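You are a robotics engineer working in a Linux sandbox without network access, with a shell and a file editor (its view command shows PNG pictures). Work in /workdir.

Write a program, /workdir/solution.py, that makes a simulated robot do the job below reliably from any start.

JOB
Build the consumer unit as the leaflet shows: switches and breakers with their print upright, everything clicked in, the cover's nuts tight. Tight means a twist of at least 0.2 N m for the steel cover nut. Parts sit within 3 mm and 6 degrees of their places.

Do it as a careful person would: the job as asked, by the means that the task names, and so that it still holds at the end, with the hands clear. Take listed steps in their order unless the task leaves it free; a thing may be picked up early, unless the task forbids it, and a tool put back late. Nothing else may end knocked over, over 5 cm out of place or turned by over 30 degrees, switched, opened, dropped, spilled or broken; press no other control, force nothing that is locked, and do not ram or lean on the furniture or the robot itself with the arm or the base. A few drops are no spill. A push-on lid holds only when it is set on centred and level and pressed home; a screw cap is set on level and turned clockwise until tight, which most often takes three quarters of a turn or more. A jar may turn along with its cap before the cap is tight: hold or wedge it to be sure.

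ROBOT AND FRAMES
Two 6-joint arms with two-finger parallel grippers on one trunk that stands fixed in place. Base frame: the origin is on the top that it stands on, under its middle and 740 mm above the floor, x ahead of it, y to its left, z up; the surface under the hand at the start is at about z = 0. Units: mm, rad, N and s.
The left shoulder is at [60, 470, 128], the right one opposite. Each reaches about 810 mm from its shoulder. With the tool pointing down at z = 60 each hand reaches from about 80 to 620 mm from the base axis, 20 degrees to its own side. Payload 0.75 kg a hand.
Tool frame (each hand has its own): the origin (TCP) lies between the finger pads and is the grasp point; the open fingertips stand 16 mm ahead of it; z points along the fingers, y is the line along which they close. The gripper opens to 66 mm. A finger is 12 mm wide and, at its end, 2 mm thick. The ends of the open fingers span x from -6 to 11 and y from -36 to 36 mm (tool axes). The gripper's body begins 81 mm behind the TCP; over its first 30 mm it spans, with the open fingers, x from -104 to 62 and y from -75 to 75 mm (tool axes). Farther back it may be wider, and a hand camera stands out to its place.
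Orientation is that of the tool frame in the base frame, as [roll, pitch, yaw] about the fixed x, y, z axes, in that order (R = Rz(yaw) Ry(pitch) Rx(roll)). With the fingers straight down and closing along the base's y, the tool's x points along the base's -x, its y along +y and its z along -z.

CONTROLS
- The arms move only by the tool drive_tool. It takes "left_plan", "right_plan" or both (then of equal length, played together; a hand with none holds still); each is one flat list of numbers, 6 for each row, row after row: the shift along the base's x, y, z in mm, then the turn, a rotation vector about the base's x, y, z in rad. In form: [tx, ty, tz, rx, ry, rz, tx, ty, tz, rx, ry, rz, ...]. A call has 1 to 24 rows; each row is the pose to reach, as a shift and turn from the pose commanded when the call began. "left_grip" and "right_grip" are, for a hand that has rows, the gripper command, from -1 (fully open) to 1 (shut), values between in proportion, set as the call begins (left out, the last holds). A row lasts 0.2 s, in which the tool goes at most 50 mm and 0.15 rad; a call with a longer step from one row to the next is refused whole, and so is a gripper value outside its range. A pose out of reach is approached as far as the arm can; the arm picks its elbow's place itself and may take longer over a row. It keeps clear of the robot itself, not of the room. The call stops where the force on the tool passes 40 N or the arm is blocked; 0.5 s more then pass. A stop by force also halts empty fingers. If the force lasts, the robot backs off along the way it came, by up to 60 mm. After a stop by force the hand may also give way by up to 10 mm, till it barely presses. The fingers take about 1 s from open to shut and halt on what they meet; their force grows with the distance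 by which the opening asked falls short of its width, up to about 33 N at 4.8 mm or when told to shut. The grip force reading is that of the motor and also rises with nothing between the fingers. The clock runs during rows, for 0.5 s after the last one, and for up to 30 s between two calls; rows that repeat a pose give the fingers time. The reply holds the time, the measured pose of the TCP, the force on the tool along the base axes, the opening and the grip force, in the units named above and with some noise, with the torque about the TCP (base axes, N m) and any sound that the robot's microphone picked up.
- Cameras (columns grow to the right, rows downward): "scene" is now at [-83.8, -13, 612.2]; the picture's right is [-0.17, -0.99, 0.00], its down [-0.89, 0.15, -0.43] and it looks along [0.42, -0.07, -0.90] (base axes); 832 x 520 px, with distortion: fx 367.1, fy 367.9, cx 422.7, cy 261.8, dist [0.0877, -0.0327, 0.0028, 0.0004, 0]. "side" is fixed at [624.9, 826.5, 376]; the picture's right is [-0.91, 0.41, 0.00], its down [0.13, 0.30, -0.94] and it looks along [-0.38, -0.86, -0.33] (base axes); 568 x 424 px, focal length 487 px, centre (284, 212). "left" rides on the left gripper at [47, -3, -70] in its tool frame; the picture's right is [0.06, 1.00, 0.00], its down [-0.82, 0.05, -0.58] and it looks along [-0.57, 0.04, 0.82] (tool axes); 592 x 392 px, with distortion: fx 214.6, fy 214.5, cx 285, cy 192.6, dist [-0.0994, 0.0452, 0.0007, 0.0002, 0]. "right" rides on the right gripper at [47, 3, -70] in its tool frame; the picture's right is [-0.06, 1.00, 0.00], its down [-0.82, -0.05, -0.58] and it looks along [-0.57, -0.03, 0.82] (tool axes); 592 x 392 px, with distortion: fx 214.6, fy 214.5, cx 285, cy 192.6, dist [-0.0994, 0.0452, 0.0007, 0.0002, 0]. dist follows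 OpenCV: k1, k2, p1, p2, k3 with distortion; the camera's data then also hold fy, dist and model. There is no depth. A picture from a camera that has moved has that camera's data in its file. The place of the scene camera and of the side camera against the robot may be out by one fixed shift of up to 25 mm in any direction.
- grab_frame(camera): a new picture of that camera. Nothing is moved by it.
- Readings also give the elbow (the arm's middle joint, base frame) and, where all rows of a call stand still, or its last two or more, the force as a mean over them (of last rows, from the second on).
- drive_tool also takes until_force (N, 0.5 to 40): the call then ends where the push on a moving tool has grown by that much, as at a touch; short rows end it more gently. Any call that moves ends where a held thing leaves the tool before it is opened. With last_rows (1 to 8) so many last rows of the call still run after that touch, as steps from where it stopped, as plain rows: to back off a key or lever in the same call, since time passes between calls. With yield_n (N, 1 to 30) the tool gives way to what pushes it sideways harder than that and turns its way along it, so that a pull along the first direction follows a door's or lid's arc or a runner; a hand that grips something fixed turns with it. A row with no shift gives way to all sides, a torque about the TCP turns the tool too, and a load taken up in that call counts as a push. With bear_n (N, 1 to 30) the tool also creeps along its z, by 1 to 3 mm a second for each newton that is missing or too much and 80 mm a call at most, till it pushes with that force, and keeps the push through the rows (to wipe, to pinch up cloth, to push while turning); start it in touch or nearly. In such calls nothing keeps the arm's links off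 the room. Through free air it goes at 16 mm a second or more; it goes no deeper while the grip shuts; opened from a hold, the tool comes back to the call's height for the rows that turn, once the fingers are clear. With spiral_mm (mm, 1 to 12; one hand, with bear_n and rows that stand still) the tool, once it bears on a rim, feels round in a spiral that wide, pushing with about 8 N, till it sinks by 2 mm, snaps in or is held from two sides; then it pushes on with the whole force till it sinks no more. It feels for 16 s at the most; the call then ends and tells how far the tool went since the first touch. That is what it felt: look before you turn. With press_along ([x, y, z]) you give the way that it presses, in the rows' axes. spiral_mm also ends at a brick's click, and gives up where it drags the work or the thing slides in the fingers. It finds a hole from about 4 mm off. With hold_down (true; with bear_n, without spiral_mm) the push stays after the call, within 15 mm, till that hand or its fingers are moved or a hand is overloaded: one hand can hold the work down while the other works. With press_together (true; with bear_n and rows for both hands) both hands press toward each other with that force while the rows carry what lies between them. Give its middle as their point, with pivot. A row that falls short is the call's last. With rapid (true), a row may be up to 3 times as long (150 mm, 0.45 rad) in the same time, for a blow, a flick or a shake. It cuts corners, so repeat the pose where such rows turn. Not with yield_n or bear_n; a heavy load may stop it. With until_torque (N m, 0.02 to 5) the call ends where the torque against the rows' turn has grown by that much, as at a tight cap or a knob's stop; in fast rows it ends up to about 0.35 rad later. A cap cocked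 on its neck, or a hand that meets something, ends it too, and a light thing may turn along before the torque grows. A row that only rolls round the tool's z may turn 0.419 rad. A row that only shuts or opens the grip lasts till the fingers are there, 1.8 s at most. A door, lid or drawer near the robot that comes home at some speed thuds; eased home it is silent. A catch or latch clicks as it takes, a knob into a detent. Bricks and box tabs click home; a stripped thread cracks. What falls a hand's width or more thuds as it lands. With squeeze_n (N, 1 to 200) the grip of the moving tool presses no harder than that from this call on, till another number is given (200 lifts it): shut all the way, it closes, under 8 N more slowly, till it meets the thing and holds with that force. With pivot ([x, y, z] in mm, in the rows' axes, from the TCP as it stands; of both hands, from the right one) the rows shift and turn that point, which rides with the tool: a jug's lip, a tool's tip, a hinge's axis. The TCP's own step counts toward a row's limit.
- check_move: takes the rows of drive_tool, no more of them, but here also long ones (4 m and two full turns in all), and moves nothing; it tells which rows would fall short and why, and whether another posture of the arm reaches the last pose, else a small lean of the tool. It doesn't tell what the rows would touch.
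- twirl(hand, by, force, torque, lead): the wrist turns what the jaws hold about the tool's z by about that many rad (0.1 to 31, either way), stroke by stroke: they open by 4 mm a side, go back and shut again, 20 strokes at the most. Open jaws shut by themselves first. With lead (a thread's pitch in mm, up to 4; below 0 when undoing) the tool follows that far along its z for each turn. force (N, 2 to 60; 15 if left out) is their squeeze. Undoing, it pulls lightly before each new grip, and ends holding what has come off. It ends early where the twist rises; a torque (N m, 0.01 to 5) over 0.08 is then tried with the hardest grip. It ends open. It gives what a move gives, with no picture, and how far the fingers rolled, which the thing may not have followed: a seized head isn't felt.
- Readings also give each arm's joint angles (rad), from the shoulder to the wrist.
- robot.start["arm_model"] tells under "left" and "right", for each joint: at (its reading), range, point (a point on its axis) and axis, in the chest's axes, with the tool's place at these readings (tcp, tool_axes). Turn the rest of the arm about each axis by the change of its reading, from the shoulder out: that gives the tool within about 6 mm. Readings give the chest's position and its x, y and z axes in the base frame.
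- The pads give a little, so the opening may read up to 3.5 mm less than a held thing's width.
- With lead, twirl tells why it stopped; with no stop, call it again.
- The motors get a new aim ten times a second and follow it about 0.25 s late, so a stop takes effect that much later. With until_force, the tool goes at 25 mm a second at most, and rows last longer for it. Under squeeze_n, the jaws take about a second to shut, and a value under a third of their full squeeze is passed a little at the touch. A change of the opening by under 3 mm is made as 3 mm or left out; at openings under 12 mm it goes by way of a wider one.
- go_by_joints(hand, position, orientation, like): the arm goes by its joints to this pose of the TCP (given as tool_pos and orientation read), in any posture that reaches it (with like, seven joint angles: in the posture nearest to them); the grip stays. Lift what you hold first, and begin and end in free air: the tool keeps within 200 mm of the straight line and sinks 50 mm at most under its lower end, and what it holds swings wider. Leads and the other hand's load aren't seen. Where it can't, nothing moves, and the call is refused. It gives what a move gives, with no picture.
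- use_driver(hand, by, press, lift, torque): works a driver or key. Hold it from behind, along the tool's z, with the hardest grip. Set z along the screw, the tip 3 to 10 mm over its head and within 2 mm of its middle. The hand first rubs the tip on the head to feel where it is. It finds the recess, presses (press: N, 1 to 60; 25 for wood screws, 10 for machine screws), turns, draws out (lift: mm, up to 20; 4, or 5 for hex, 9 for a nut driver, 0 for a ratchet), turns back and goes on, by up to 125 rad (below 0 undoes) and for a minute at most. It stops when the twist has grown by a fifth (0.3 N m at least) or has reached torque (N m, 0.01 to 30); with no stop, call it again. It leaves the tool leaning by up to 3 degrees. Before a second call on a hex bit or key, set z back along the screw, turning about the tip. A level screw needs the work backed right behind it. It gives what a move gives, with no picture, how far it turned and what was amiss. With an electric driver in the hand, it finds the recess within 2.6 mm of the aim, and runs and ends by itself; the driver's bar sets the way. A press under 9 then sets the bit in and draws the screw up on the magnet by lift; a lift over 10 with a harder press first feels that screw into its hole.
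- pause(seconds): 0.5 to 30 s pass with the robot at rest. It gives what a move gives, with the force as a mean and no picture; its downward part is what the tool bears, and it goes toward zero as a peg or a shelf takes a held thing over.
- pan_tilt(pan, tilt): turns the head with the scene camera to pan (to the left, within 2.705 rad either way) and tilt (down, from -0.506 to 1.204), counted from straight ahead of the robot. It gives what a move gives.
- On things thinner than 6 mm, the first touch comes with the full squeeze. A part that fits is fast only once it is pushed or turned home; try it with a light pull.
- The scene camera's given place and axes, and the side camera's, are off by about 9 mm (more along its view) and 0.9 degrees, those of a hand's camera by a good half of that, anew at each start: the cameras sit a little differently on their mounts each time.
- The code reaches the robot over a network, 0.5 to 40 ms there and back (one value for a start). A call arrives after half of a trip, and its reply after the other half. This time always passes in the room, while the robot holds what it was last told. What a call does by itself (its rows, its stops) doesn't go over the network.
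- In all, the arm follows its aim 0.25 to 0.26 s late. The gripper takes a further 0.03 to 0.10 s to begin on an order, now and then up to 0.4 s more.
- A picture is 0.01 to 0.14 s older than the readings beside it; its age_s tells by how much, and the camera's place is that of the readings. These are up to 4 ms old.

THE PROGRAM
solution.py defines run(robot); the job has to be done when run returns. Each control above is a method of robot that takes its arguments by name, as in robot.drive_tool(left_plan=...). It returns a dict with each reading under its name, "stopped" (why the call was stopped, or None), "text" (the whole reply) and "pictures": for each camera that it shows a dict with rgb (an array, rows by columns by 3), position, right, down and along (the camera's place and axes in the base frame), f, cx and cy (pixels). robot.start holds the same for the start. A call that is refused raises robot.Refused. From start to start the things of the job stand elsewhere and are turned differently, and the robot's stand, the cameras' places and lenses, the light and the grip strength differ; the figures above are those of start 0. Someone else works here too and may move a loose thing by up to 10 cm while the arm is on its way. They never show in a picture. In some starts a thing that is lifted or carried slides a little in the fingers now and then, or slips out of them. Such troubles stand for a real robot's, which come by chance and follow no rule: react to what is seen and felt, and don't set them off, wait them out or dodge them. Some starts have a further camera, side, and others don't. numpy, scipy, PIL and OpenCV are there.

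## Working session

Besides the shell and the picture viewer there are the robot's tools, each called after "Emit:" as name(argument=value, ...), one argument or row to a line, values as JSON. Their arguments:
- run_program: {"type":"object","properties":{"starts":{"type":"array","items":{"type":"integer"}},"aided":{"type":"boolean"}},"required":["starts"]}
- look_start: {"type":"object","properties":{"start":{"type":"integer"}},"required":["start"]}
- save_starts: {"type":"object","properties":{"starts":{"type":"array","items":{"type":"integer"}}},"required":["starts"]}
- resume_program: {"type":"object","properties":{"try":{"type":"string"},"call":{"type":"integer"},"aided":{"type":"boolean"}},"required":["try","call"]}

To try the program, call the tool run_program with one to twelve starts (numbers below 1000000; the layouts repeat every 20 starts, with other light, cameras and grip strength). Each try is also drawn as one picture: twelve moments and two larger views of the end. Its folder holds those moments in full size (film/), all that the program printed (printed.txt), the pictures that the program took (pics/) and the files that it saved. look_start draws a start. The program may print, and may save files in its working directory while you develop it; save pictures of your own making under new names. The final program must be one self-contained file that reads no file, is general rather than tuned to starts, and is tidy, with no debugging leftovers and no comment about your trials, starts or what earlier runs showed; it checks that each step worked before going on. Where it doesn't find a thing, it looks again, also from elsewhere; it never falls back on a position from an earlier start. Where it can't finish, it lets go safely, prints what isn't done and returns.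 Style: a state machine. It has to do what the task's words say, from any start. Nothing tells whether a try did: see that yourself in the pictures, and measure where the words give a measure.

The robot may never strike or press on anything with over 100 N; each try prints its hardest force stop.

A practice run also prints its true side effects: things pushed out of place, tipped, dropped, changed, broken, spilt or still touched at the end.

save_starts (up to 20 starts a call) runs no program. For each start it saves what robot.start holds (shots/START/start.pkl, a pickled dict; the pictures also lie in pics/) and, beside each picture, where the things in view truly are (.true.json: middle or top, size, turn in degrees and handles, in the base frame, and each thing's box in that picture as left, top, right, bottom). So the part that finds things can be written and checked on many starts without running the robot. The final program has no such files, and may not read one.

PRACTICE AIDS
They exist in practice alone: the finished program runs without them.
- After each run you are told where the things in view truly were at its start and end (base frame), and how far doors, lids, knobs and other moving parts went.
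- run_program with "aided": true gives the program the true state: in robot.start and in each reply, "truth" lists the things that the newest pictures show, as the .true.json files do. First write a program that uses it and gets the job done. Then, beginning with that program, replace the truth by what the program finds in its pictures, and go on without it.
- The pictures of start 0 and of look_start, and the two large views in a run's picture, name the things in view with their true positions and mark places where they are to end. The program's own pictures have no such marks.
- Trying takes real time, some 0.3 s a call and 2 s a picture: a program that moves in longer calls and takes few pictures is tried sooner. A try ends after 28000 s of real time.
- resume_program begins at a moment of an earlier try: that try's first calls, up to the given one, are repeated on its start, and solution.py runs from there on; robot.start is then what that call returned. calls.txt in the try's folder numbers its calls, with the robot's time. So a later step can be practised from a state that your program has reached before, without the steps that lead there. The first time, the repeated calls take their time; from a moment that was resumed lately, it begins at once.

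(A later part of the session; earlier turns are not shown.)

```bash
cd /workdir; cat runs/014_start3/out.txt; cat src/d_vision.py src/e_belief.py
```

```text
   track #1 busbar m0.83 c0.86 n227 [-0.0 0.1 -0.0|0.2 0.2 -0.0] err[ 0.5  0.2 -0.3] tilt 0/0
   track #1 base m0.91 c0.85 n459 [-0.4 -0.1 0.1|0.1 0.2 -0.0] err[ 0.8 -0.4 -0.4] tilt 0/0
   rel [-0.0 -0.1 -0.6|0.0 -0.0 -179.9] TRUE in base [ 15.7 -41.7   4.0] tilt 0 yaw 89.0 base [419.0, -64.0, 52.0] -91.0 [1.1 1.5 2.1]
   track #3 busbar m0.84 c0.86 n230 [0.0 0.1 -0.0|0.3 0.0 -0.0] err[0.6 0.0 0.1] tilt 0/0
   track #3 base m0.91 c0.84 n452 [0.2 0.1 0.2|-0.0 -0.1 -0.0] err[ 0.9 -0.5 -0.3] tilt 0/0
   rel [-0.2 -0.1 5.5|-0.3 -0.2 -179.9] TRUE in base [ 15.7 -41.7  10.0] tilt 0 yaw 89.0 base [419.0, -64.0, 52.0] -91.0 [-0.6 -0.7 -5.4]
   track #5 busbar m0.88 c0.85 n243 [-0.1 0.0 0.2|0.2 0.3 0.0] err[-0.0 -0.4 -0.6] tilt 0/0
   track #5 base m0.93 c0.87 n454 [-0.0 -0.2 -0.2|-0.0 -0.0 -0.0] err[ 0.7 -0.5 -0.5] tilt 0/0
   rel [0.3 -0.5 11.1|0.2 -0.5 -179.9] TRUE in base [ 15.7 -41.7  16.0] tilt 0 yaw 89.0 base [419.0, -64.0, 52.0] -91.0 [ 0.3  0.2 -6.1]
   track #7 busbar m0.94 c0.83 n268 [0.1 -0.0 -0.1|0.2 -0.2 -0.1] err[ 0.6 -0.1  0.0] tilt 1/0
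   track #7 base m0.94 c0.91 n443 [0.0 0.1 0.0|-0.0 0.0 0.2] err[ 0.8 -0.6 -0.4] tilt 0/0
   rel [0.8 -1.0 18.6|0.2 0.8 179.9] TRUE in base [ 16.7 -42.7  23.0] tilt 0 yaw 89.0 base [419.0, -64.0, 52.0] -91.0 [ 0.0  0.9 -5.0]
   track #9 busbar m0.95 c0.83 n270 [0.0 -0.0 0.0|0.1 -0.1 0.0] err[-0.2 -0.9 -0.3] tilt 1/0
   track #9 base m0.94 c0.91 n440 [0.0 -0.1 -0.0|-0.0 -0.1 -0.0] err[ 0.7 -0.5 -0.5] tilt 0/0
   rel [1.6 -1.7 26.4|0.3 0.9 180.0] TRUE in base [ 16.7 -42.7  31.0] tilt 0 yaw 89.0 base [419.0, -64.0, 52.0] -91.0 [-0.4  0.2 -6.1]
END cpu 5


# ---------------------------------------------------------------- fitting models to pictures

def camera_pose(shot):
    axes = np.column_stack([shot['right'], shot['down'], shot['along']])
    return pose(Rotation.from_matrix(axes).as_matrix(), shot['position'])


class Picture:
    """A picture freed of its lens distortion and colour cast."""

    lens_maps = {}

    def __init__(self, shot, gains=(1, 1, 1)):
        self.height, self.width = shot['rgb'].shape[:2]
        self.f, self.centre = float(shot['f']), np.float32([shot['cx'], shot['cy']])
        lens = (self.f, shot.get('fy', self.f), *self.centre, *shot.get('dist', [0] * 5))
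        if lens not in self.lens_maps:
            f, fy, cx, cy = lens[:4]
            u, v = cv2.initUndistortRectifyMap(
                np.array([[f, 0, cx], [0, fy, cy], [0, 0, 1]]), np.array(lens[4:], float), None,
                np.array([[f, 0, cx], [0, f, cy], [0, 0, 1]]), (self.width, self.height), cv2.CV_32FC1)
            valid = (u > 2) & (v > 2) & (u < self.width - 3) & (v < self.height - 3)
            self.lens_maps[lens] = u, v, np.pad(valid[3:-3, 3:-3], 3)
        u, v, self.valid = self.lens_maps[lens]
        flat = cv2.remap(shot['rgb'].astype(np.float32), u, v, cv2.INTER_CUBIC, borderMode=cv2.BORDER_REPLICATE)
        self.rgb = np.maximum(cv2.GaussianBlur(flat, (0, 0), 0.6), 0) * np.float32(gains)
        self.maps = {}

    def covered(self, solids, margin):
        """The pixels that convex solids, given by their corners in the camera's frame, cover."""
        mask = np.zeros(self.valid.shape, np.uint8)
        for corners in solids:
            ahead, behind = corners[corners[:, 2] >= 5], corners[corners[:, 2] < 5]
            if len(ahead):
                cuts = ahead[:, None] + (behind - ahead[:, None]) * (5 - ahead[:, None, 2:]) / (behind - ahead[:, None])[..., 2:]
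                pixels = np.round(self.project(np.vstack([ahead, *cuts])) * 4).astype(np.int32)
                cv2.fillConvexPoly(mask, cv2.convexHull(pixels), 1, cv2.LINE_8, 2)
        return cv2.dilate(mask, np.ones((2 * margin + 1,) * 2, np.uint8)).astype(bool)

    def blank_out(self, mask):
        self.valid = self.valid & ~mask

    def index(self, u, v):
        """Where pixels lie in the flattened picture; those outside it fall on its border."""
        return np.clip(v + 0.5, 0, self.height - 1).astype(np.int32) * self.width \
            + np.clip(u + 0.5, 0, self.width - 1).astype(np.int32)

    def usable(self, pixels):
        return self.valid.take(self.index(pixels[..., 0], pixels[..., 1]))

    def suits(self, materials):
        """How well each pixel suits each material: a row a material, filled for those named."""
        if 'tint' not in self.maps:
            self.maps['tint'] = tints(self.rgb.reshape(-1, 3))
            self.maps['suits'] = np.zeros((len(LOOKS) + 1, self.width * self.height), np.float16)
        for material in set(np.unique(materials)) - {NOTHING} - set(self.maps):
            self.maps['suits'][material], self.maps[material] = likeness(self.maps['tint'], material), True
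        return self.maps['suits']

    def evidence(self, material):
        """How much each pixel speaks for a material."""
        if ('evidence', material) not in self.maps:
            self.maps['evidence', material] = evidence(tints(self.rgb.reshape(-1, 3)), material).astype(np.float16)
        return self.maps['evidence', material]

    def edges(self, scale):
        """Edge strength by doubled direction, smeared over about that many pixels."""
        if 'tensor' not in self.maps:
            du, dv = (cv2.Sobel(self.rgb, -1, *d, scale=1 / 8) for d in ((1, 0), (0, 1)))
            uu, vv, uv = (du * du).sum(2), (dv * dv).sum(2), (du * dv).sum(2)
            self.maps['tensor'] = np.dstack([uu - vv, 2 * uv]) / (uu + vv + 9 ** 2)[..., None]
        if ('edges', scale) not in self.maps:
            smeared = cv2.GaussianBlur(self.maps['tensor'] * self.valid[..., None], (0, 0), scale * 0.7)
            smeared *= 1 + 0.4 * scale
            self.maps['edges', scale] = (smeared / np.maximum(1, norm(smeared, axis=2))[..., None]).reshape(-1, 2).T.copy()
        return self.maps['edges', scale]

    def pixel(self, x, y, z):
        scale = self.f / np.maximum(z, 1e-3)
        return x * scale + self.centre[0], y * scale + self.centre[1]

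    def project(self, points):
        return np.stack(self.pixel(*np.moveaxis(points, -1, 0)), -1)

    def rays(self, pixels):
        flat = (np.asarray(pixels, float) - self.centre) / self.f
        return unit(np.concatenate([flat, np.ones_like(flat[..., :1])], -1))

    def shows(self, points):
        return (points[..., 2] > 15) & self.usable(self.project(points))

    def colours(self, pixels):
        pixels = np.asarray(pixels, np.float32)
        if not len(pixels):
            return np.zeros((*pixels.shape[:-1], 3))
        grid = pixels.reshape(len(pixels), -1, 2)
        found = cv2.remap(self.rgb, grid, None, cv2.INTER_LINEAR, borderMode=cv2.BORDER_REPLICATE)
        return found.reshape(*pixels.shape[:-1], 3)


def tints(rgb):
    logs = np.log(rgb + 15)
    return logs[..., 0] - logs[..., 1], logs[..., 2] - logs[..., 1], np.maximum(
        np.maximum(rgb[..., 0], rgb[..., 1]), rgb[..., 2])


def likeness(tint, material):
    """How well colours suit a material, from 0 to 1."""
    red, blue, bright = tint
    want_red, want_blue, stray, dimmest, brightest, _ = np.moveaxis(LOOKS[material], -1, 0)
    off = ((red - want_red) ** 2 + (blue - want_blue) ** 2) / (2.2 * stray) ** 2
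    off = off + (np.maximum(np.maximum(dimmest - bright, bright - brightest), 0) / 20) ** 2
    return 1 / (1 + off ** 2)


def allowance(tint, material):
    """Like likeness, but it allows for glare and shade, which fade a colour, and for light thrown back by the ground."""
    red, blue, bright = tint
    want_red, want_blue, stray, dimmest, brightest, _ = np.moveaxis(LOOKS[material], -1, 0)
    faintest = np.clip(np.minimum((245 - bright) / 90, bright / 80), 0, 1)
    strength = np.clip((red * want_red + blue * want_blue) / (want_red ** 2 + want_blue ** 2 + 1e-6), faintest, 1)
    off = ((red - strength * want_red) ** 2 + (blue - strength * want_blue) ** 2) / (2.2 * stray + 0.1) ** 2
    off = off + (np.maximum(np.maximum(0.5 * dimmest - bright, bright - 1.4 * brightest), 0) / 20) ** 2
    return np.maximum(likeness(tint, material), 0.65 / (1 + off ** 2))


def evidence(tint, material):
    """How much colours speak for a material and against the bare ground; below zero if they don't."""
    own, bare = likeness(tint, material), np.maximum(likeness(tint, MATERIAL['mat']), likeness(tint, MATERIAL['wood']))
    return LOOKS[material, 5] * own * (1 - bare) - (1 - own) * (0.7 + bare)


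class Outline:
    """The points of a shape's edges that a camera should see, and what lies on either side."""

    def __init__(self, picture, shape, T, others, spacing=3.0, most=450):
        eye = -T[:3, :3].T @ T[:3, 3]
        sight = eye - shape.edge
        left, right = (shape.left * sight).sum(1) > 0, (shape.right * sight).sum(1) > 0
        which = np.flatnonzero((left != right) | (left & shape.sharp))
        points = apply(T, shape.edge[which])
        step = picture.project(points + shape.run[which] @ T[:3, :3].T) - picture.project(points)
        share = norm(step, axis=1) * picture.shows(points) / spacing
        chance = np.zeros(len(sight))
        chance[which] = np.minimum(1, share * min(1, 2.5 * most / (np.minimum(share, 1).sum() + 1)))
        keep = shape.edge_lot[which] < chance[which]
        which, points = which[keep], points[keep]
        normal = unit(step[keep])[:, ::-1] * (1, -1)
        placed = [(shape, T), *others]
        keep = cast(placed, unit(points))[0] > norm(points, axis=1) - 0.4
        which, points, normal = which[keep], points[keep], normal[keep]
        pixels = picture.project(points)
        depth, paint, facing = cast(placed, picture.rays(np.vstack([pixels + a * normal for a in (-0.7, 0.7, -2.3, 2.3)])))
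        depth, facing = np.minimum(depth, 1e4).reshape(4, -1)[:2], facing.reshape(4, -1, 3)
        paint, farther = paint.reshape(2, 2, -1)
        distance = norm(points, axis=1)
        broken = (depth.max(0) > distance + 2 + 5 * distance / picture.f) | ((facing[0] * facing[1]).sum(1) < 0.85)
        keep = ((paint[0] != paint[1]) | broken | shape.drawn[which]) \
            & (depth.min(0) > distance - 2 - 5 * distance / picture.f)
        self.which, self.points = which[keep], shape.edge[which[keep]]
        self.pixels, self.normal, self.paint = pixels[keep], normal[keep], farther[:, keep]
        self.length = norm(np.cross(shape.run[self.which], unit(sight[self.which])), axis=1) / chance[self.which]
        self.drawn = shape.drawn[self.which]
        self.weight = (np.where((paint[0] != paint[1]) | shape.drawn[which], 1.0, 0.3)
                       * np.where((paint == farther).all(0), 1.0, 0.35))[keep]

    def __len__(self):
        return len(self.points)

    def profile(self, picture, reach):
        """How much it looks like the expected edge at each whole step across it, and the gradient."""
        steps = np.arange(-reach - 3, reach + 4)
        across = self.pixels[:, None] + steps[:, None] * self.normal[:, None]
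        aside = self.normal[:, None, ::-1] * (1, -1)
        colours = (picture.colours(across - aside) + picture.colours(across) + picture.colours(across + aside)) / 3
        gradient = norm(colours[:, 4:-2] - colours[:, 2:-4], axis=2) / 2
        darker = ((colours[:, 5:-1] + colours[:, 1:-5]) / 2 - colours[:, 3:-3]).mean(2)
        gradient[self.drawn] = np.maximum(darker[self.drawn], 0)
        tint = tints(colours)
        suits = []
        for side, part in ((0, np.s_[:, 1:-5]), (1, np.s_[:, 5:-1])):
            own, other, seen = self.paint[side][:, None], self.paint[1 - side][:, None], [t[part] for t in tint]
            suits.append(0.2 + 0.8 * np.where(own == NOTHING, 1 - 0.6 * likeness(seen, other), allowance(seen, own)))
        return gradient ** 2 / (gradient ** 2 + 7 ** 2) * suits[0] * suits[1] * picture.usable(across[:, 3:-3]), gradient

    def candidates(self, picture, reach, count=3):
        """The likeliest places of each edge point across the edge, and their scores."""
        score, gradient = self.profile(picture, reach + 1)
        before, here, after = gradient[:, :-2], gradient[:, 1:-1], gradient[:, 2:]
        score = np.where((here >= before) & (here > after), score[:, 1:-1], 0)
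        offset = np.arange(-reach, reach + 1) + np.clip(
            (after - before) / (2 * np.maximum(2 * here - before - after, 1e-3)), -0.5, 0.5)
        best = np.argsort(-score, axis=1)[:, :count]
        return np.take_along_axis(offset, best, 1), np.take_along_axis(score, best, 1)

    def slopes(self, picture, T):
        """The points' offsets across their edges at the pose T, and how these change as T is nudged."""
        arm = self.points @ T[:3, :3].T
        points = arm + T[:3, 3]
        flat = points[:, :2] / points[:, 2:]
        by_shift = np.column_stack([self.normal, -(self.normal * flat).sum(1)]) * (picture.f / points[:, 2:])
        offset = ((flat * picture.f + picture.centre - self.pixels) * self.normal).sum(1)
        return offset, np.hstack([by_shift, np.cross(arm, by_shift)])


def search(picture, shape, guess, covariance, others, seed):
    """The pose, among those that the covariance allows, whose outline lies best on the picture's edges."""
    outline = Outline(picture, shape, guess, others, 4.0, 70)
    if len(outline) < 8:
        return guess
    slopes = outline.slopes(picture, guess)[1]
    doubt = math.sqrt(np.median(((slopes @ covariance) * slopes).sum(1)))
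    if doubt < 1.2:
        return guess
    draw, root = np.random.default_rng(seed), np.linalg.cholesky(covariance)
    arm, (nu, nv) = outline.points @ guess[:3, :3].T, np.float32(outline.normal.T)
    by_step = np.concatenate([np.eye(3)[:, None] + 0 * arm, np.cross(np.eye(3)[:, None], arm)]).transpose(2, 0, 1)
    points, by_step = np.float32(arm + guess[:3, 3]).T[:, None], np.float32(root.T @ by_step)
    suits, paint = picture.suits(outline.paint), outline.paint
    layer = np.int32(np.where(paint == NOTHING, paint[::-1], paint) * suits.shape[1])
    floor, gain = np.float32(np.where(paint == NOTHING, 1, 0.3)), np.float32(np.where(paint == NOTHING, -0.42, 0.7))
    worth = outline.weight * ~outline.drawn
    worth *= rarity(slopes, worth, np.linalg.inv(covariance))
    best, jitter = np.zeros((1, 6)), 1.2
    for scale in [s for s in (12, 8, 5, 3, 2) if s < doubt * 0.7] + [1.5, 1.5]:
        tries = np.vstack([best, np.repeat(best, 600 // len(best), 0) + draw.normal(size=(600, 6)) * jitter])
        u, v = picture.pixel(*(points + np.float32(tries) @ by_step))
        at, (along, aslant) = picture.index(u, v), picture.edges(scale)
        score = np.maximum(along.take(at) * (nu * nu - nv * nv) + aslant.take(at) * (2 * nu * nv), 0)
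        for side, way in enumerate(SIDES):
            aside = way * (1 + 0.6 * scale)
            score *= floor[side] + gain[side] * suits.take(layer[side] + picture.index(u + aside * nu, v + aside * nv))
        score = np.where(picture.valid.take(at), score, 0.1) @ worth / worth.sum()
        best = tries[np.argsort(0.002 * (tries ** 2).sum(1) - score)[:30]]
        jitter = min(jitter * 0.55, 0.8 * scale / doubt)
    return nudged(guess, root @ best[0])


class Fit:
    """A shape's pose in a camera's frame, refined from a guess with the given covariance."""

    def __init__(self, picture, shape, guess, covariance, others=(), seed=0):
        self.shape, self.pose = shape, search(picture, shape, guess, covariance, others, seed)
        self.prior, self.searched = np.linalg.inv(covariance), self.pose is not guess
        for reach in (9, 3):
            outline = self.outline = Outline(picture, shape, self.pose, others, most=450 if reach < 5 else 250)
            if len(outline) < 8:
                self.information, self.pull, self.hits = np.zeros((6, 6)), np.zeros(6), np.zeros(len(outline))
                self.match = self.support = 0.0
                return
            self.places, self.scores = outline.candidates(picture, reach)
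            self.slopes, self.back = outline.slopes(picture, self.pose)[1], difference(guess, self.pose)
            self.trust = outline.weight * min(1.0, 60 / outline.weight.sum()) / 0.5 ** 2
            self.worth = outline.weight * rarity(self.slopes, self.trust, self.prior)
            step = self.settle(np.zeros(6), (3, 2, 1.4, 1) if reach > 4 else (1.6, 1.2, 0.9, 0.8))
            while reach > 4:
                best = max([step] + [self.settle(leap, (1.4, 1)) for leap in self.leaps(step)], key=self.merit)
                if self.merit(best) < self.merit(step) + 0.004:
                    break
                step = best
            self.information, pull = self.equations(step, 0.8)
            self.pose, self.pull = nudged(self.pose, step), pull - self.information @ step
            self.hits = self.hitting(step)
            self.support, self.match = float(self.hits @ outline.weight), self.hits @ self.worth / self.worth.sum()

    def hitting(self, steps):
        miss = self.places - (steps @ self.slopes.T)[..., None]
        return np.minimum(1, (self.scores / (1 + miss ** 2 / 4) ** 2).max(-1) / 0.35)

    def merit(self, steps):
        off = steps - self.back
        return self.hitting(steps) @ self.worth / self.worth.sum() - 0.002 * ((off @ self.prior) * off).sum(-1)

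    def equations(self, step, width):
        belief = self.scores * np.exp(-0.5 * ((self.places - (self.slopes @ step)[:, None]) / width) ** 2)
        weight = belief / (belief.sum(1, keepdims=True) + 0.08) * self.trust[:, None]
        return self.slopes.T @ (self.slopes * weight.sum(1)[:, None]), self.slopes.T @ (weight * self.places).sum(1)

    def settle(self, step, widths):
        for width in widths:
            information, pull = self.equations(step, width)
            step = np.linalg.solve(information + self.prior, pull + self.prior @ self.back)
        return step

    def leaps(self, step):
        """The best few steps that put a stray point on an edge and disturb the others least."""
        miss = self.places - (self.slopes @ step)[:, None]
        point, place = np.nonzero((self.scores > 0.15) & (self.hitting(step) < 0.5)[:, None])
        ways = self.slopes[point] @ np.linalg.inv(self.equations(step, 1)[0] + self.prior)
        give = (ways * self.slopes[point]).sum(1)
        leaps = (step + ways * (miss[point, place] / give)[:, None])[np.argsort(miss[point, place] ** 2 / give)[:80]]
        return leaps[np.argsort(-self.merit(leaps))[:3]]


def rarity(slopes, weight, prior):
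    """How much each edge point tells that the others don't, about 1 on average."""
    leverage = ((slopes @ np.linalg.inv(slopes.T @ (slopes * weight[:, None]) + prior)) * slopes).sum(1)
    return np.clip((leverage / leverage.mean()) ** 0.7, 0.4, 3)


class Surface:
    """Points of a shape's faces that a camera should see, each with the area that it stands for."""

    def __init__(self, picture, shape, T, others, lowest=-np.inf):
        facing = (shape.face_normal * unit(-T[:3, :3].T @ T[:3, 3] - shape.face)).sum(1)
        every = np.flatnonzero((facing > 0.1) & (shape.face[:, 2] > lowest))
        which = every[:250]
        paint, points = shape.face_paint[which], apply(T, shape.face[which])
        area = facing[which] * shape.face_area * np.bincount(shape.face_paint[every])[paint] / np.bincount(paint)[paint]
        own = cast([(shape, T)], unit(points))[0] > norm(points, axis=1) - 0.4
        keep = own & picture.shows(points) & (cast(others, unit(points))[0] > norm(points, axis=1) - 0.4)
        self.paint, self.area = paint[keep], area[keep]
        self.share = self.area.sum() / (area[own].sum() + 1e-9)
        self.colours = picture.colours(picture.project(points))[keep]
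        self.match = allowance(tints(self.colours), self.paint) @ self.area / (self.area.sum() + 1e-9)
        self.evidence = evidence(tints(self.colours), self.paint) @ self.area


def find_fingers(picture, opening, guess):
    """The tool's pose in its own camera's frame, from where the fingers show."""
    first = Fit(picture, fingers(opening), guess, spread((5, 5, 9), 0.5))
    return Fit(picture, fingers(opening), pose(guess[:3, :3], first.pose[:3, 3]), spread(1, 0.5))


# ---------------------------------------------------------------- what is believed about the poses

class Belief:
    """A Kalman filter over the errors of everything that is only estimated."""

    def __init__(self):
        self.covariance, self.owners = np.zeros((0, 0)), []

    def enrol(self, owner, size):
        owner.belief, owner.slots = self, slice(len(self.covariance), len(self.covariance) + size)
        self.covariance = np.pad(self.covariance, (0, size))
        self.owners.append(owner)

    def fade(self, owner, kept, added):
        """Keeps a share of an owner's error and adds a new one with the given covariance."""
        self.covariance[owner.slots] *= kept
        self.covariance[:, owner.slots] *= kept
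        self.covariance[owner.slots, owner.slots] += added

    def update(self, slopes, information, pull):
        across = self.covariance @ slopes.T
        gain = across @ np.linalg.inv(np.eye(len(slopes)) + information @ slopes @ across)
        self.covariance -= gain @ information @ across.T
        self.covariance = (self.covariance + self.covariance.T) / 2
        step = gain @ pull
        for owner in self.owners:
            owner.correct(step[owner.slots])


def lever(arm, R=np.eye(3)):
    """Carries a shift and turn, given in the axes R, over to a point at the end of an arm."""
    return np.block([[R, -skew(arm) @ R], [np.zeros((3, 3)), R]])


class Frame:
    """Something with an estimated pose against its parent, or against the robot's base."""

    def __init__(self, belief, local, doubt, parent=None):
        belief.enrol(self, 6)
        self.put(local, doubt, parent)

    def put(self, local, doubt, parent=None):
        self.local, self.parent = local, parent
        self.belief.fade(self, 0, doubt)

    def loosen(self, doubt):
        self.belief.fade(self, 1, doubt)

    def correct(self, step):
        self.local = nudged(self.local, step)

    @property
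    def pose(self):
        return self.parent.pose @ self.local if self.parent else self.local

    def slopes(self, point):
        """How a point that rides on this frame shifts and turns with each of the belief's errors."""
        slopes = self.parent.slopes(point) if self.parent else np.zeros((6, len(self.belief.covariance)))
        slopes[:, self.slots] += lever(point - self.pose[:3, 3], self.parent.pose[:3, :3] if self.parent else np.eye(3))
        return slopes


class Linkage:
    """An arm whose joints truly stand off their readings, by a fixed amount and with their load."""

    def __init__(self, belief, side):
        belief.enrol(self, 12)
        belief.fade(self, 0, np.diag(np.array([12, 8, 12, 45, 30, 40, 0, 1, 2, 15, 15, 0]) / 1000) ** 2)
        self.side, self.errors = side, np.zeros(12)
        self.read(LOWEST)

    def read(self, q):
        self.q, self.loads = q, Posture(self.side, q).loads()
        self.correct(0)

    def correct(self, step):
        self.errors += step
        self.posture = Posture(self.side, self.q + self.offsets(self.loads))
        self.pose = self.posture.tool

    def offsets(self, loads):
        return self.errors[:6] + self.errors[6:] * loads

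    def slopes(self, point):
        slopes, jacobian = np.zeros((6, len(self.belief.covariance))), self.posture.jacobian(point)
        slopes[:, self.slots] = np.hstack([jacobian, jacobian * self.loads])
        return slopes


class Thing(Frame):
    """A part: loose, held by a hand's tool, or seated in the base."""

    def __init__(self, belief, kind, local, doubt):
        super().__init__(belief, local, doubt)
        self.kind, self.inspected = kind, False

    @property
    def middle(self):
        return apply(self.pose, self.kind.shape.middle)
```

```bash
cd /workdir; cat src/f_view.py src/g_room.py
```

```text
# ---------------------------------------------------------------- looking

TABLE = np.array([(85, -540), (670, 540)])


def on_table(points):
    return ((points[..., :2] > TABLE[0]) & (points[..., :2] < TABLE[1])).all(-1)


class Camera(Frame):
    def __init__(self, belief, name, local, doubt, parent=None):
        super().__init__(belief, local, doubt, parent)
        self.name, self.gains = name, np.ones(3)

    def balance(self, colours):
        """Sets the gains so that the bright, nearly grey ones among these colours come out grey."""
        for width in (0.22, 0.1):
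            red, blue, bright = tints(colours)
            grey = colours[(np.hypot(red, blue) < width) & (bright > 110) & (bright < 235)]
            if len(grey) > 20:
                change = np.median(grey[:, 1:2] / grey, axis=0)
                self.gains, colours = self.gains * change, colours * change


class Scene:
    """The things that are known, and the ground under them."""

    def __init__(self):
        self.belief, self.things, self.bench = Belief(), [], None

    @property
    def base(self):
        return next((thing for thing in self.things if thing.kind is BASE), None)

    def ground(self, points):
        points = np.asarray(points, float)[..., :2]
        if not self.bench:
            return np.zeros(points.shape[:-1])
        local = (points - self.bench.pose[:2, 3]) @ self.bench.pose[:2, :2]
        return MAT_TOP * ((local > BENCH.shape.low[:2]) & (local < BENCH.shape.high[:2])).all(-1)

    def laid(self, kind, R, middle, shift, turn):
        """Where a part comes to rest over a point, and the doubt about that, which is more on the mat's edge."""
        T = kind.resting(R, middle, 0)
        if kind in (BENCH, BASE):
            return shifted(T, UP * MAT_TOP * (kind is BASE)), spread((shift, shift, 0.3), (0.1, 0.1, turn))
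        hull = apply(T, kind.shape.hull)
        feet = hull[hull[:, 2] < MAT_TOP - 1]
        under = self.ground(feet + 4 * unit(feet - feet.mean(0)))
        if np.ptp(under) == 0:
            return shifted(T, UP * under[0]), spread((shift, shift, 0.4), (0.4, 0.4, turn))
        tilt = min(12, 450 / np.ptp(feet[:, :2], axis=0).min())
        return shifted(T, UP * (under.mean() + self.ground(middle)) / 2), spread((shift, shift, 4), (tilt, tilt, turn))

    def loose(self):
        return [thing for thing in self.things if not thing.parent and thing.kind not in (BENCH, BASE)]

    def missing(self, kind):
        """How many parts of a kind the leaflet has that are not known."""
        wanted = 1 if kind in (BENCH, BASE) else sum(step[0] is kind for step in STEPS)
        return wanted - sum(thing.kind is kind for thing in self.things)


class Sighting:
    """A kind of part, fitted to a picture from a guess at its pose, and how well it suits the picture."""

    def __init__(self, view, kind, guess, doubt, others, or_twin=False, tries=1):
        eye, picture, fits = view.camera.pose, view.picture, []
        into = lever(np.zeros(3), eye[:3, :3].T)
        for seed in range(tries):
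            fits.append(Fit(picture, kind.shape, inverse(eye) @ guess, into @ doubt @ into.T + spread(0.2, 0.1), others, seed))
            if fits[-1].match > 0.88 or not fits[-1].searched:
                break
        fit = max(fits, key=lambda fit: fit.match)
        if or_twin and kind in TWINS:
            kind = max(TWINS[kind], key=lambda twin: Surface(picture, twin.shape, fit.pose, others, 66.1).evidence)
        self.kind, self.fit, self.pose = kind, fit, eye @ fit.pose
        self.surface = Surface(picture, kind.shape, fit.pose, others)
        self.good = fit.match > 0.65 and self.surface.match > 0.6 and fit.support > 10
        self.merit = self.surface.evidence + 8 * (fit.hits - 0.6) @ (fit.outline.length * fit.outline.weight)


class Guesses:
    """A kind's stances over spots on the ground, scored by how much of the free picture they explain."""

    def __init__(self, view, kind, spots, pitch, free, rare):
        shape, picture = kind.shape, view.picture
        self.picture, self.kind, self.into = picture, kind, inverse(view.camera.pose)
        turned = (self.into[:3, :3] @ kind.stances).transpose(1, 0, 2)
        paint, edges = shape.face_paint[:80], np.flatnonzero(shape.sharp & ~shape.drawn)
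        self.area = np.float32(shape.face_area * np.bincount(shape.face_paint)[paint] / np.bincount(paint)[paint])
        materials, layer = np.unique(paint, return_inverse=True)
        self.worth = np.array([picture.evidence(material) for material in materials])
        self.layer = np.int32(layer * len(free))
        self.face, self.normal = (np.float32(turned @ v[:80].T) for v in (shape.face - shape.middle, shape.face_normal))
        edges = edges[np.argsort(shape.edge_lot[edges])[:110]]
        self.edge, self.run, self.left, self.right = (np.float32(turned @ v[edges].T) for v in (
            shape.edge - shape.middle, unit(shape.run), shape.left, shape.right))

        spots = np.column_stack([spots, view.scene.ground(spots)])
        around = spots + np.vstack([np.eye(3)[:2], -np.eye(3)[:2], [0, 0, 0]])[:, None] * shape.radius / 3
        around = apply(self.into, around + UP * kind.heights.mean())
        at = picture.index(*picture.pixel(*around.T))
        likely = ((self.worth[np.bincount(layer).argmax(), at] > 0.3) & free[at]).sum(1) >= 3
        distance = np.median(norm(around[:, likely], axis=2)) if likely.any() else 1000
        self.edges = picture.edges(int(np.clip(0.8 * pitch * picture.f / distance, 2, 12)))
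        stances = np.flatnonzero(rare | ~kind.rare)
        self.stance = np.tile(stances, likely.sum())
        self.middle = np.repeat(spots[likely], len(stances), 0) + kind.heights[self.stance, None] * UP
        self.score = np.zeros(len(self.stance))
        for count, least in ((16, 0.1), (48, 0.3)):
            self.keep(self.by_colour(np.arange(len(self.score)), free, count)[1] > least)
        self.rescore(np.arange(len(self.score)), free)

    def keep(self, which):
        self.stance, self.middle, self.score = self.stance[which], self.middle[which], self.score[which]

    def batches(self, rows):
        """The guesses, some at a time: their stances, their middles and the directions from these to the camera."""
        for i in range(0, len(rows), 500):
            middle = np.float32(apply(self.into, self.middle[rows[i:i + 500]]))
            yield slice(i, i + 500), self.stance[rows[i:i + 500]], middle.T[..., None], -unit(middle).T[..., None]

    def by_colour(self, rows, free, count=80):
        """The evidence of the faces, and that for each square mm of them."""
        score, whole = np.zeros((2, len(rows)))
        for part, stance, middle, sight in self.batches(rows):
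            area = np.maximum((self.normal[:, stance, :count] * sight).sum(0), 0) * self.area[:count]
            at = self.picture.index(*self.picture.pixel(*(middle + self.face[:, stance, :count])))
            score[part] = (area * free.take(at) * self.worth.take(self.layer[:count] + at)).sum(1)
            whole[part] = area.sum(1)
        return score, score / (whole + 1)

    def by_edges(self, rows, free):
        """The share of the edges that show."""
        share = np.zeros(len(rows))
        for part, stance, middle, sight in self.batches(rows):
            left, right = ((normal[:, stance] * sight).sum(0) > 0 for normal in (self.left, self.right))
            points, run = middle + self.edge[:, stance], self.run[:, stance]
            u, v = run[:2] - points[:2] * (run[2] / np.maximum(points[2], 1))
            at, length = self.picture.index(*self.picture.pixel(*points)), np.sqrt(u * u + v * v + 1e-6)
            weight = ((left != right) + np.float32(0.3) * (left & right)) * length
            hits = (self.edges[0].take(at) * (v * v - u * u) - self.edges[1].take(at) * 2 * u * v) / length ** 2
            share[part] = (np.where(free.take(at), np.maximum(hits, 0), 0.25) * weight).sum(1) / (weight.sum(1) + 1e-6)
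        return share

    def rescore(self, rows, free):
        colour, density = self.by_colour(rows, free)
        self.score[rows] = 0
        rows, colour = rows[density > 0.3], colour[density > 0.3]
        self.score[rows] = colour * np.maximum(self.by_edges(rows, free) - 0.15, 0) ** 1.5
        self.keep(self.score > 0)

    def take(self, place, reach):
        """Takes the guesses near a place out, and yields the best of those that differ."""
        near = norm(self.middle[:, :2] - place[:2], axis=1) < reach
        rows, chosen = np.flatnonzero(near), []
        for row in rows[np.argsort(-self.score[rows])][:150]:
            R, middle = self.kind.stances[self.stance[row]], self.middle[row]
            if all(norm(middle - at) > 0.7 * reach or self.kind.turn_between(R, other) > 0.45 for other, at in chosen):
                chosen.append((R, middle))
                yield self.score[row] * 0.93 ** len(chosen), self.kind, R, middle
        self.keep(~near)


class View:
    """One picture, and what it tells about the scene. robot lists the shapes of the arms with their poses."""

    def __init__(self, scene, camera, shot, robot):
        self.scene, self.camera, self.shot = scene, camera, shot
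        self.picture = Picture(shot, camera.gains)
        self.robot = [(shape, inverse(camera.pose) @ T) for shape, T in robot]

    def placed(self, without=None):
        into = inverse(self.camera.pose)
        return self.robot + [(thing.kind.shape, into @ thing.pose) for thing in self.scene.things
                             if thing is not without and thing.kind is not BENCH]

    def slopes(self, frame, point):
        return (frame.slopes(point) if frame else 0) - self.camera.slopes(point)

    def doubt(self, frame, point):
        slopes = self.slopes(frame, point)
        return slopes @ self.scene.belief.covariance @ slopes.T

    def sight(self, thing, or_twin=False):
        return Sighting(self, thing.kind, thing.pose, self.doubt(thing, thing.pose[:3, 3]), self.placed(thing), or_twin, 3)

    def take(self, thing, fit):
        """Lets a fit of a thing correct the belief."""
        eye, distance = self.camera.pose, norm(fit.pose[:3, 3])
        floor = spread(0.1 + 0.0006 * distance, 0.1 + 5 / fit.shape.radius)
        floor[:3, :3] += np.outer(fit.pose[:3, 3], fit.pose[:3, 3]) * (0.002 + 0.1 / fit.shape.radius) ** 2
        softer = np.linalg.inv(np.eye(6) + fit.information @ floor)
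        pull = fit.pull + fit.information @ difference(fit.pose, inverse(eye) @ thing.pose)
        slopes = lever(np.zeros(3), eye[:3, :3].T) @ self.slopes(thing, thing.pose[:3, 3])
        self.scene.belief.update(slopes, softer @ fit.information, softer @ pull)

    def track(self, thing, least=0.72):
        """Corrects the belief by a thing where it is expected, and tells whether it showed there."""
        sighting = self.sight(thing)
        if seen := sighting.good and sighting.fit.match > least:
            self.take(thing, sighting.fit)
        return seen

    def on_ground(self, pixels):
        """Where the rays through pixels meet the table; far off for those that don't."""
        rays, eye = self.picture.rays(pixels) @ self.camera.pose[:3, :3].T, self.camera.pose[:3, 3]
        return eye[:2] + rays[..., :2] * eye[2] / np.maximum(-rays[..., 2:], 1e-3)

    def over_table(self):
        """Every third pixel of those that show the table or what lies on it."""
        pixels = np.mgrid[:self.picture.width:3, :self.picture.height:3].reshape(2, -1).T
        return pixels[on_table(self.on_ground(pixels)) & self.picture.usable(pixels)]

    def find_bench(self):
        picture, pixels = self.picture, self.over_table()
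        blue = picture.suits([MATERIAL['mat']])[MATERIAL['mat']].reshape(picture.valid.shape) > 0.5
        pixels = pixels[cv2.erode(blue.astype(np.uint8), np.ones((5, 5))).take(picture.index(*pixels.T)) > 0]
        if len(pixels) < 200:
            return None
        middle, size, angle = cv2.minAreaRect(np.float32(self.on_ground(pixels)))
        R = rot_z((radians(angle) + pi / 2 * (size[0] < size[1])) % pi - pi)
        guess = pose(R, np.array([*middle, MAT_TOP]) - R[:, 1] * BENCH.shape.middle[1])
        sighting = Sighting(self, BENCH, guess, spread((15, 15, 1), (0.1, 0.1, 2)) + self.doubt(None, guess[:3, 3]), [])
        return sighting if sighting.fit.match > 0.55 else None

    def free(self, without):
        """The pixels that neither the robot nor a known thing covers."""
        placed = self.placed(without) + [(BENCH.shape, inverse(self.camera.pose) @ self.scene.bench.pose)]
        solids = [apply(T, corners) for shape, T in placed for corners, material in shape.solids
                  if material not in ('mat', 'wood')]
        return (self.picture.valid & ~self.picture.covered(solids, 1)).ravel()

    def find(self, kinds, centre, radius, without=None, rare=False, patience=4):
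        """Yields the best sighting at each place near a point where something unexplained looks like these kinds."""
        scene, size = self.scene, kinds[0].shape.radius
        pitch, reach = max(4.0, size / 11), 8 + 0.3 * size
        spots = np.mgrid[-radius:radius:pitch, -radius:radius:pitch].reshape(2, -1).T
        spots = spots[(norm(spots, axis=1) <= radius) & on_table(spots + centre[:2])] + centre[:2]
        free = self.free(without)
        lists = [Guesses(self, kind, spots, pitch, free, rare) for kind in kinds]
        while patience and any(len(guesses.score) for guesses in lists):
            first = max(lists, key=lambda guesses: guesses.score.max(initial=0))
            place = first.middle[first.score.argmax()]
            tries = sorted((guess for guesses in lists for guess in guesses.take(place, reach)), key=lambda t: -t[0])
            sightings, others = [], self.placed(without)
            for score, kind, R, middle in tries[:8]:
                if score > 0.3 * tries[0][0]:
                    guess, doubt = scene.laid(kind, R, middle, pitch, 8)
                    doubt += self.doubt(scene.bench, guess[:3, 3])
                    sightings.append(Sighting(self, kind, guess, doubt, others, or_twin=True))
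            best = max(sightings, key=lambda sighting: sighting.merit)
            if not best.good:
                patience -= 1
                continue
            yield best
            free = self.free(without)
            for guesses in lists:
                guesses.rescore(np.flatnonzero(norm(guesses.middle - place, axis=1) < 170), free)

    def adopt(self, sighting, thing=None):
        """Makes a sighting a new loose thing, or the new state of a known one."""
        scene, kind = self.scene, sighting.kind
        up = sighting.pose[:3, :3] @ max(kind.stances[:, 2], key=lambda up: up @ sighting.pose[2, :3])
        local, doubt = scene.laid(kind, rot_between(up, UP) @ sighting.pose[:3, :3],
                                  apply(sighting.pose, kind.shape.middle), 50, 20)
        askew = max(0.0, math.acos(min(up[2], 1)) - radians(3))
        doubt += spread((0, 0, askew * kind.shape.radius), math.degrees(askew))
        if thing is None:
            thing = Thing(scene.belief, kind, local, doubt)
            scene.things.append(thing)
        thing.kind = kind
        thing.put(local, doubt)
        self.take(thing, sighting.fit)
        return thing

    def find_again(self, thing, radius):
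        """Looks afresh at what lies near a thing's place, and tells whether it is there."""
        kinds = (GROMMET, NUT) if thing.kind.round else (thing.kind,)
        sightings = [self.sight(thing, True), *itertools.islice(self.find(kinds, thing.middle, radius, thing, True, 2), 1)]
        best = max(sightings, key=lambda sighting: (sighting.good, sighting.merit))
        return best.good and bool(self.adopt(best, thing))

    def take_stock(self, centre, radius, rare):
        """Adopts the missing parts that show near a point."""
        for family in FAMILIES:
            if sum(map(self.scene.missing, family)) > 0:
                for sighting in self.find(family, centre, radius, rare=rare):
                    self.adopt(sighting)
                    if sum(map(self.scene.missing, family)) <= 0:
                        break


# ---------------------------------------------------------------- keeping clear

# The camera's post and the arms' pedestals; the leaflet with its stand, in the leaflet's own frame.
FIXTURES = blocks_of([box((-120, 50), (-50, 50), (0, 130), 'robot'), box((-130, 25), (-25, 25), (0, 700), 'robot'),
                      *(box((60 - r, 60 + r), (s * 470 - r, s * 470 + r), (0, top), 'robot')
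                        for s in SIDES for r, top in ((105, 15), (75, 180)))])
LEAFLET = blocks_of([box((-210, 210), (0, 300), (-60, 0), 'white')])
LEAFLET_ON_BENCH = pose(rot_x(radians(60)), (0, 122, 3))
AMPLE = 30.0


def beads_at(side, q, beads):
    """The forearm's beads and the given ones of the tool, in the base frame, for each row of joint angles."""
    posture = Posture(side, q)
    forearm = posture.elbow[:, None] + np.linspace(0, 1, 7)[:, None] * (posture.wrist - posture.elbow)[:, None]
    points = np.hstack([beads[:, :3] @ posture.tool[:, :3, :3].transpose(0, 2, 1) + posture.tool[:, None, :3, 3], forearm])
    return points, np.append(beads[:, 3], np.full(7, 45))


def carried(kind, held_at):
    """The beads of a part that a hand holds at a pose in its tool frame."""
    return np.pad(apply(held_at, kind.beads), ((0, 0), (0, 1)))


class Room:
    """The ground, and obstacles that each have a pose and blocks; round ones are turned about their z."""

    def __init__(self, ground, obstacles):
        self.ground, self.obstacles = ground, obstacles

    @classmethod
    def of(cls, scene, without):
        return cls(scene.ground, [(np.eye(4), FIXTURES, False), (scene.bench.pose @ LEAFLET_ON_BENCH, LEAFLET, False)]
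                   + [(thing.pose, thing.kind.blocks, thing.kind.round) for thing in scene.things
                      if thing is not without and thing.kind is not BENCH])

    def with_arm(self, posture, opening):
        return Room(self.ground, self.obstacles + [
            (posture.tool, hand_blocks(opening), False),
            (pose(posture.forearm, posture.elbow), blocks_of(FOREARM_SHAPE.solids), False)])

    def clearance(self, points, radii):
        """How far each row of beads is from everything, up to AMPLE."""
        flat, reach = points.reshape(-1, 3), np.tile(radii, len(points)) + AMPLE
        gaps = flat[:, 2] - self.ground(flat)
        for T, blocks, round_ in self.obstacles:
            low, high = blocks[:, 0].min(0), blocks[:, 1].max(0)
            top = T[2, 3] + np.maximum(T[2, :3] * low, T[2, :3] * high).sum()
            which = np.flatnonzero(flat[:, 2] - reach < top)
            local = (flat[which] - T[:3, 3]) @ T[:3, :3]
            near = np.maximum(low - local, local - high).max(1) < reach[which]
            which, local = which[near], local[near]
            if round_:
                local = np.column_stack([norm(local[:, :2], axis=1), np.zeros(len(local)), local[:, 2]])
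            beyond = np.maximum(blocks[:, 0] - local[:, None], local[:, None] - blocks[:, 1])
            distance = norm(np.maximum(beyond, 0), axis=2) + np.minimum(beyond.max(2), 0)
            gaps[which] = np.minimum(gaps[which], distance.min(1))
        return np.minimum((gaps.reshape(len(points), -1) - radii).min(1), AMPLE)


def levers(side, path):
    """About how far the hand goes for each rad of each joint."""
    return np.array([norm(Posture(side, path).tool[:, :3, 3] - SHOULDERS[side], axis=1).max(), 450, 450, 250, 250, 250])


def sampled(side, corners, pitch):
    """Joint angles along straight lines between corners, about that many mm of the hand's way apart."""
    path, scale = [corners[:1]], levers(side, corners)
    for a, b in itertools.pairwise(corners):
        path.append(np.linspace(a, b, 2 + int(norm((b - a) * scale) / pitch))[1:])
    return np.vstack(path)


def route(room, side, start, goal, beads):
    """The corners of a way by the joints that keeps clear: straight if it can, else raised and drawn in."""
    draw, raised = np.random.default_rng(2), np.array([0, -1, 0, 0, 0, 0])
    detours = [[]] + [vias for lift in (0.07, 0.15, 0.27, 0.42) for a, b in [(start + raised * lift, goal + raised * lift)]
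                      for vias in ([a], [b], [a, b])]
    for _ in range(90):
        lift, fold = draw.uniform(0.05, 0.4, 2), draw.uniform(0, 0.8)
        middle = start + (goal - start) * draw.random(6) + raised * (lift.mean() + fold) + (0, 0, 1.3 * fold, 0, 0, 0)
        detours.append([start + raised * lift[0], np.clip(middle, LOWEST, HIGHEST), goal + raised * lift[1]])
    best, shortfall = None, 12
    for vias in detours:
        corners = np.array([start, *vias, goal])
        path = sampled(side, corners, 14)
        gaps, steps = room.clearance(*beads_at(side, path, beads)), 2.5 * np.arange(len(path))
        needed = np.minimum(AMPLE - 6, np.minimum(gaps[0] + steps, gaps[-1] + steps[::-1]) - 3)
        if leeway(path).min() > min(0, leeway(start), leeway(goal)) - 0.03 and gaps.min() > min(6, gaps[0], gaps[-1]) - 1 \
                and (needed - gaps).max() < shortfall:
            best, shortfall = corners, (needed - gaps).max()
            if shortfall <= 0:
                break
    return best


class Exit:
    """The straight way of a hand from where it holds a part to where it is clear, with or without the part."""

    def __init__(self, room, side, kind, at, tool, opening, laden):
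        line = np.repeat(tool[None], 18, 0)
        line[:, :3, 3] += np.arange(18)[:, None] * 8 * (UP if laden else -tool[:3, 2])
        path = joints_for(side, line)
        path = path[np.logical_and.accumulate((leeway(path) > 0) & (np.abs(path - path[0]).max(1) < 1.2))]
        self.path, self.tightest = None, -np.inf
        if len(path) > 1:
            hand = beads_at(side, path, hand_beads(round(opening)))
            gaps = room.clearance(*hand)
            load = beads_at(side, path, carried(kind, inverse(tool) @ at)) if laden else hand
            rest = (room if laden else Room(room.ground, [(at, kind.blocks, kind.round)])).clearance(*load)
            end = (np.minimum(np.minimum(gaps, rest), 20) + 0.1 * np.minimum(load[0][..., 2].min(1), 90)).argmax()
            if min(gaps[end], rest[end]) > 9:
                self.path, self.tightest = path[:end + 1], gaps[:end + 1].min()


class Station:
    """A hand with a grip on a part at a pose: how it gets there and away, and what that costs."""

    def __init__(self, room, side, kind, at, grip, least, lifts=True):
        self.at, self.tool, self.cost = at, at @ grip.tool, np.inf
        for gap in (14, 8):
            self.opening = min(OPEN, grip.width + gap)
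            self.empty = self.laden = Exit(room, side, kind, at, self.tool, self.opening, False)
            if self.empty.tightest > least + 0.4 * (gap - 8):
                break
        if lifts and self.empty.tightest > least:
            self.laden = Exit(room, side, kind, at, self.tool, grip.width, True)
        tightest = min(self.empty.tightest, self.laden.tightest)
        if tightest > least:
            self.cost = 0.3 * (gap == 8) + 1.2 * max(0.0, 1 - (tightest - least) / 5)
```

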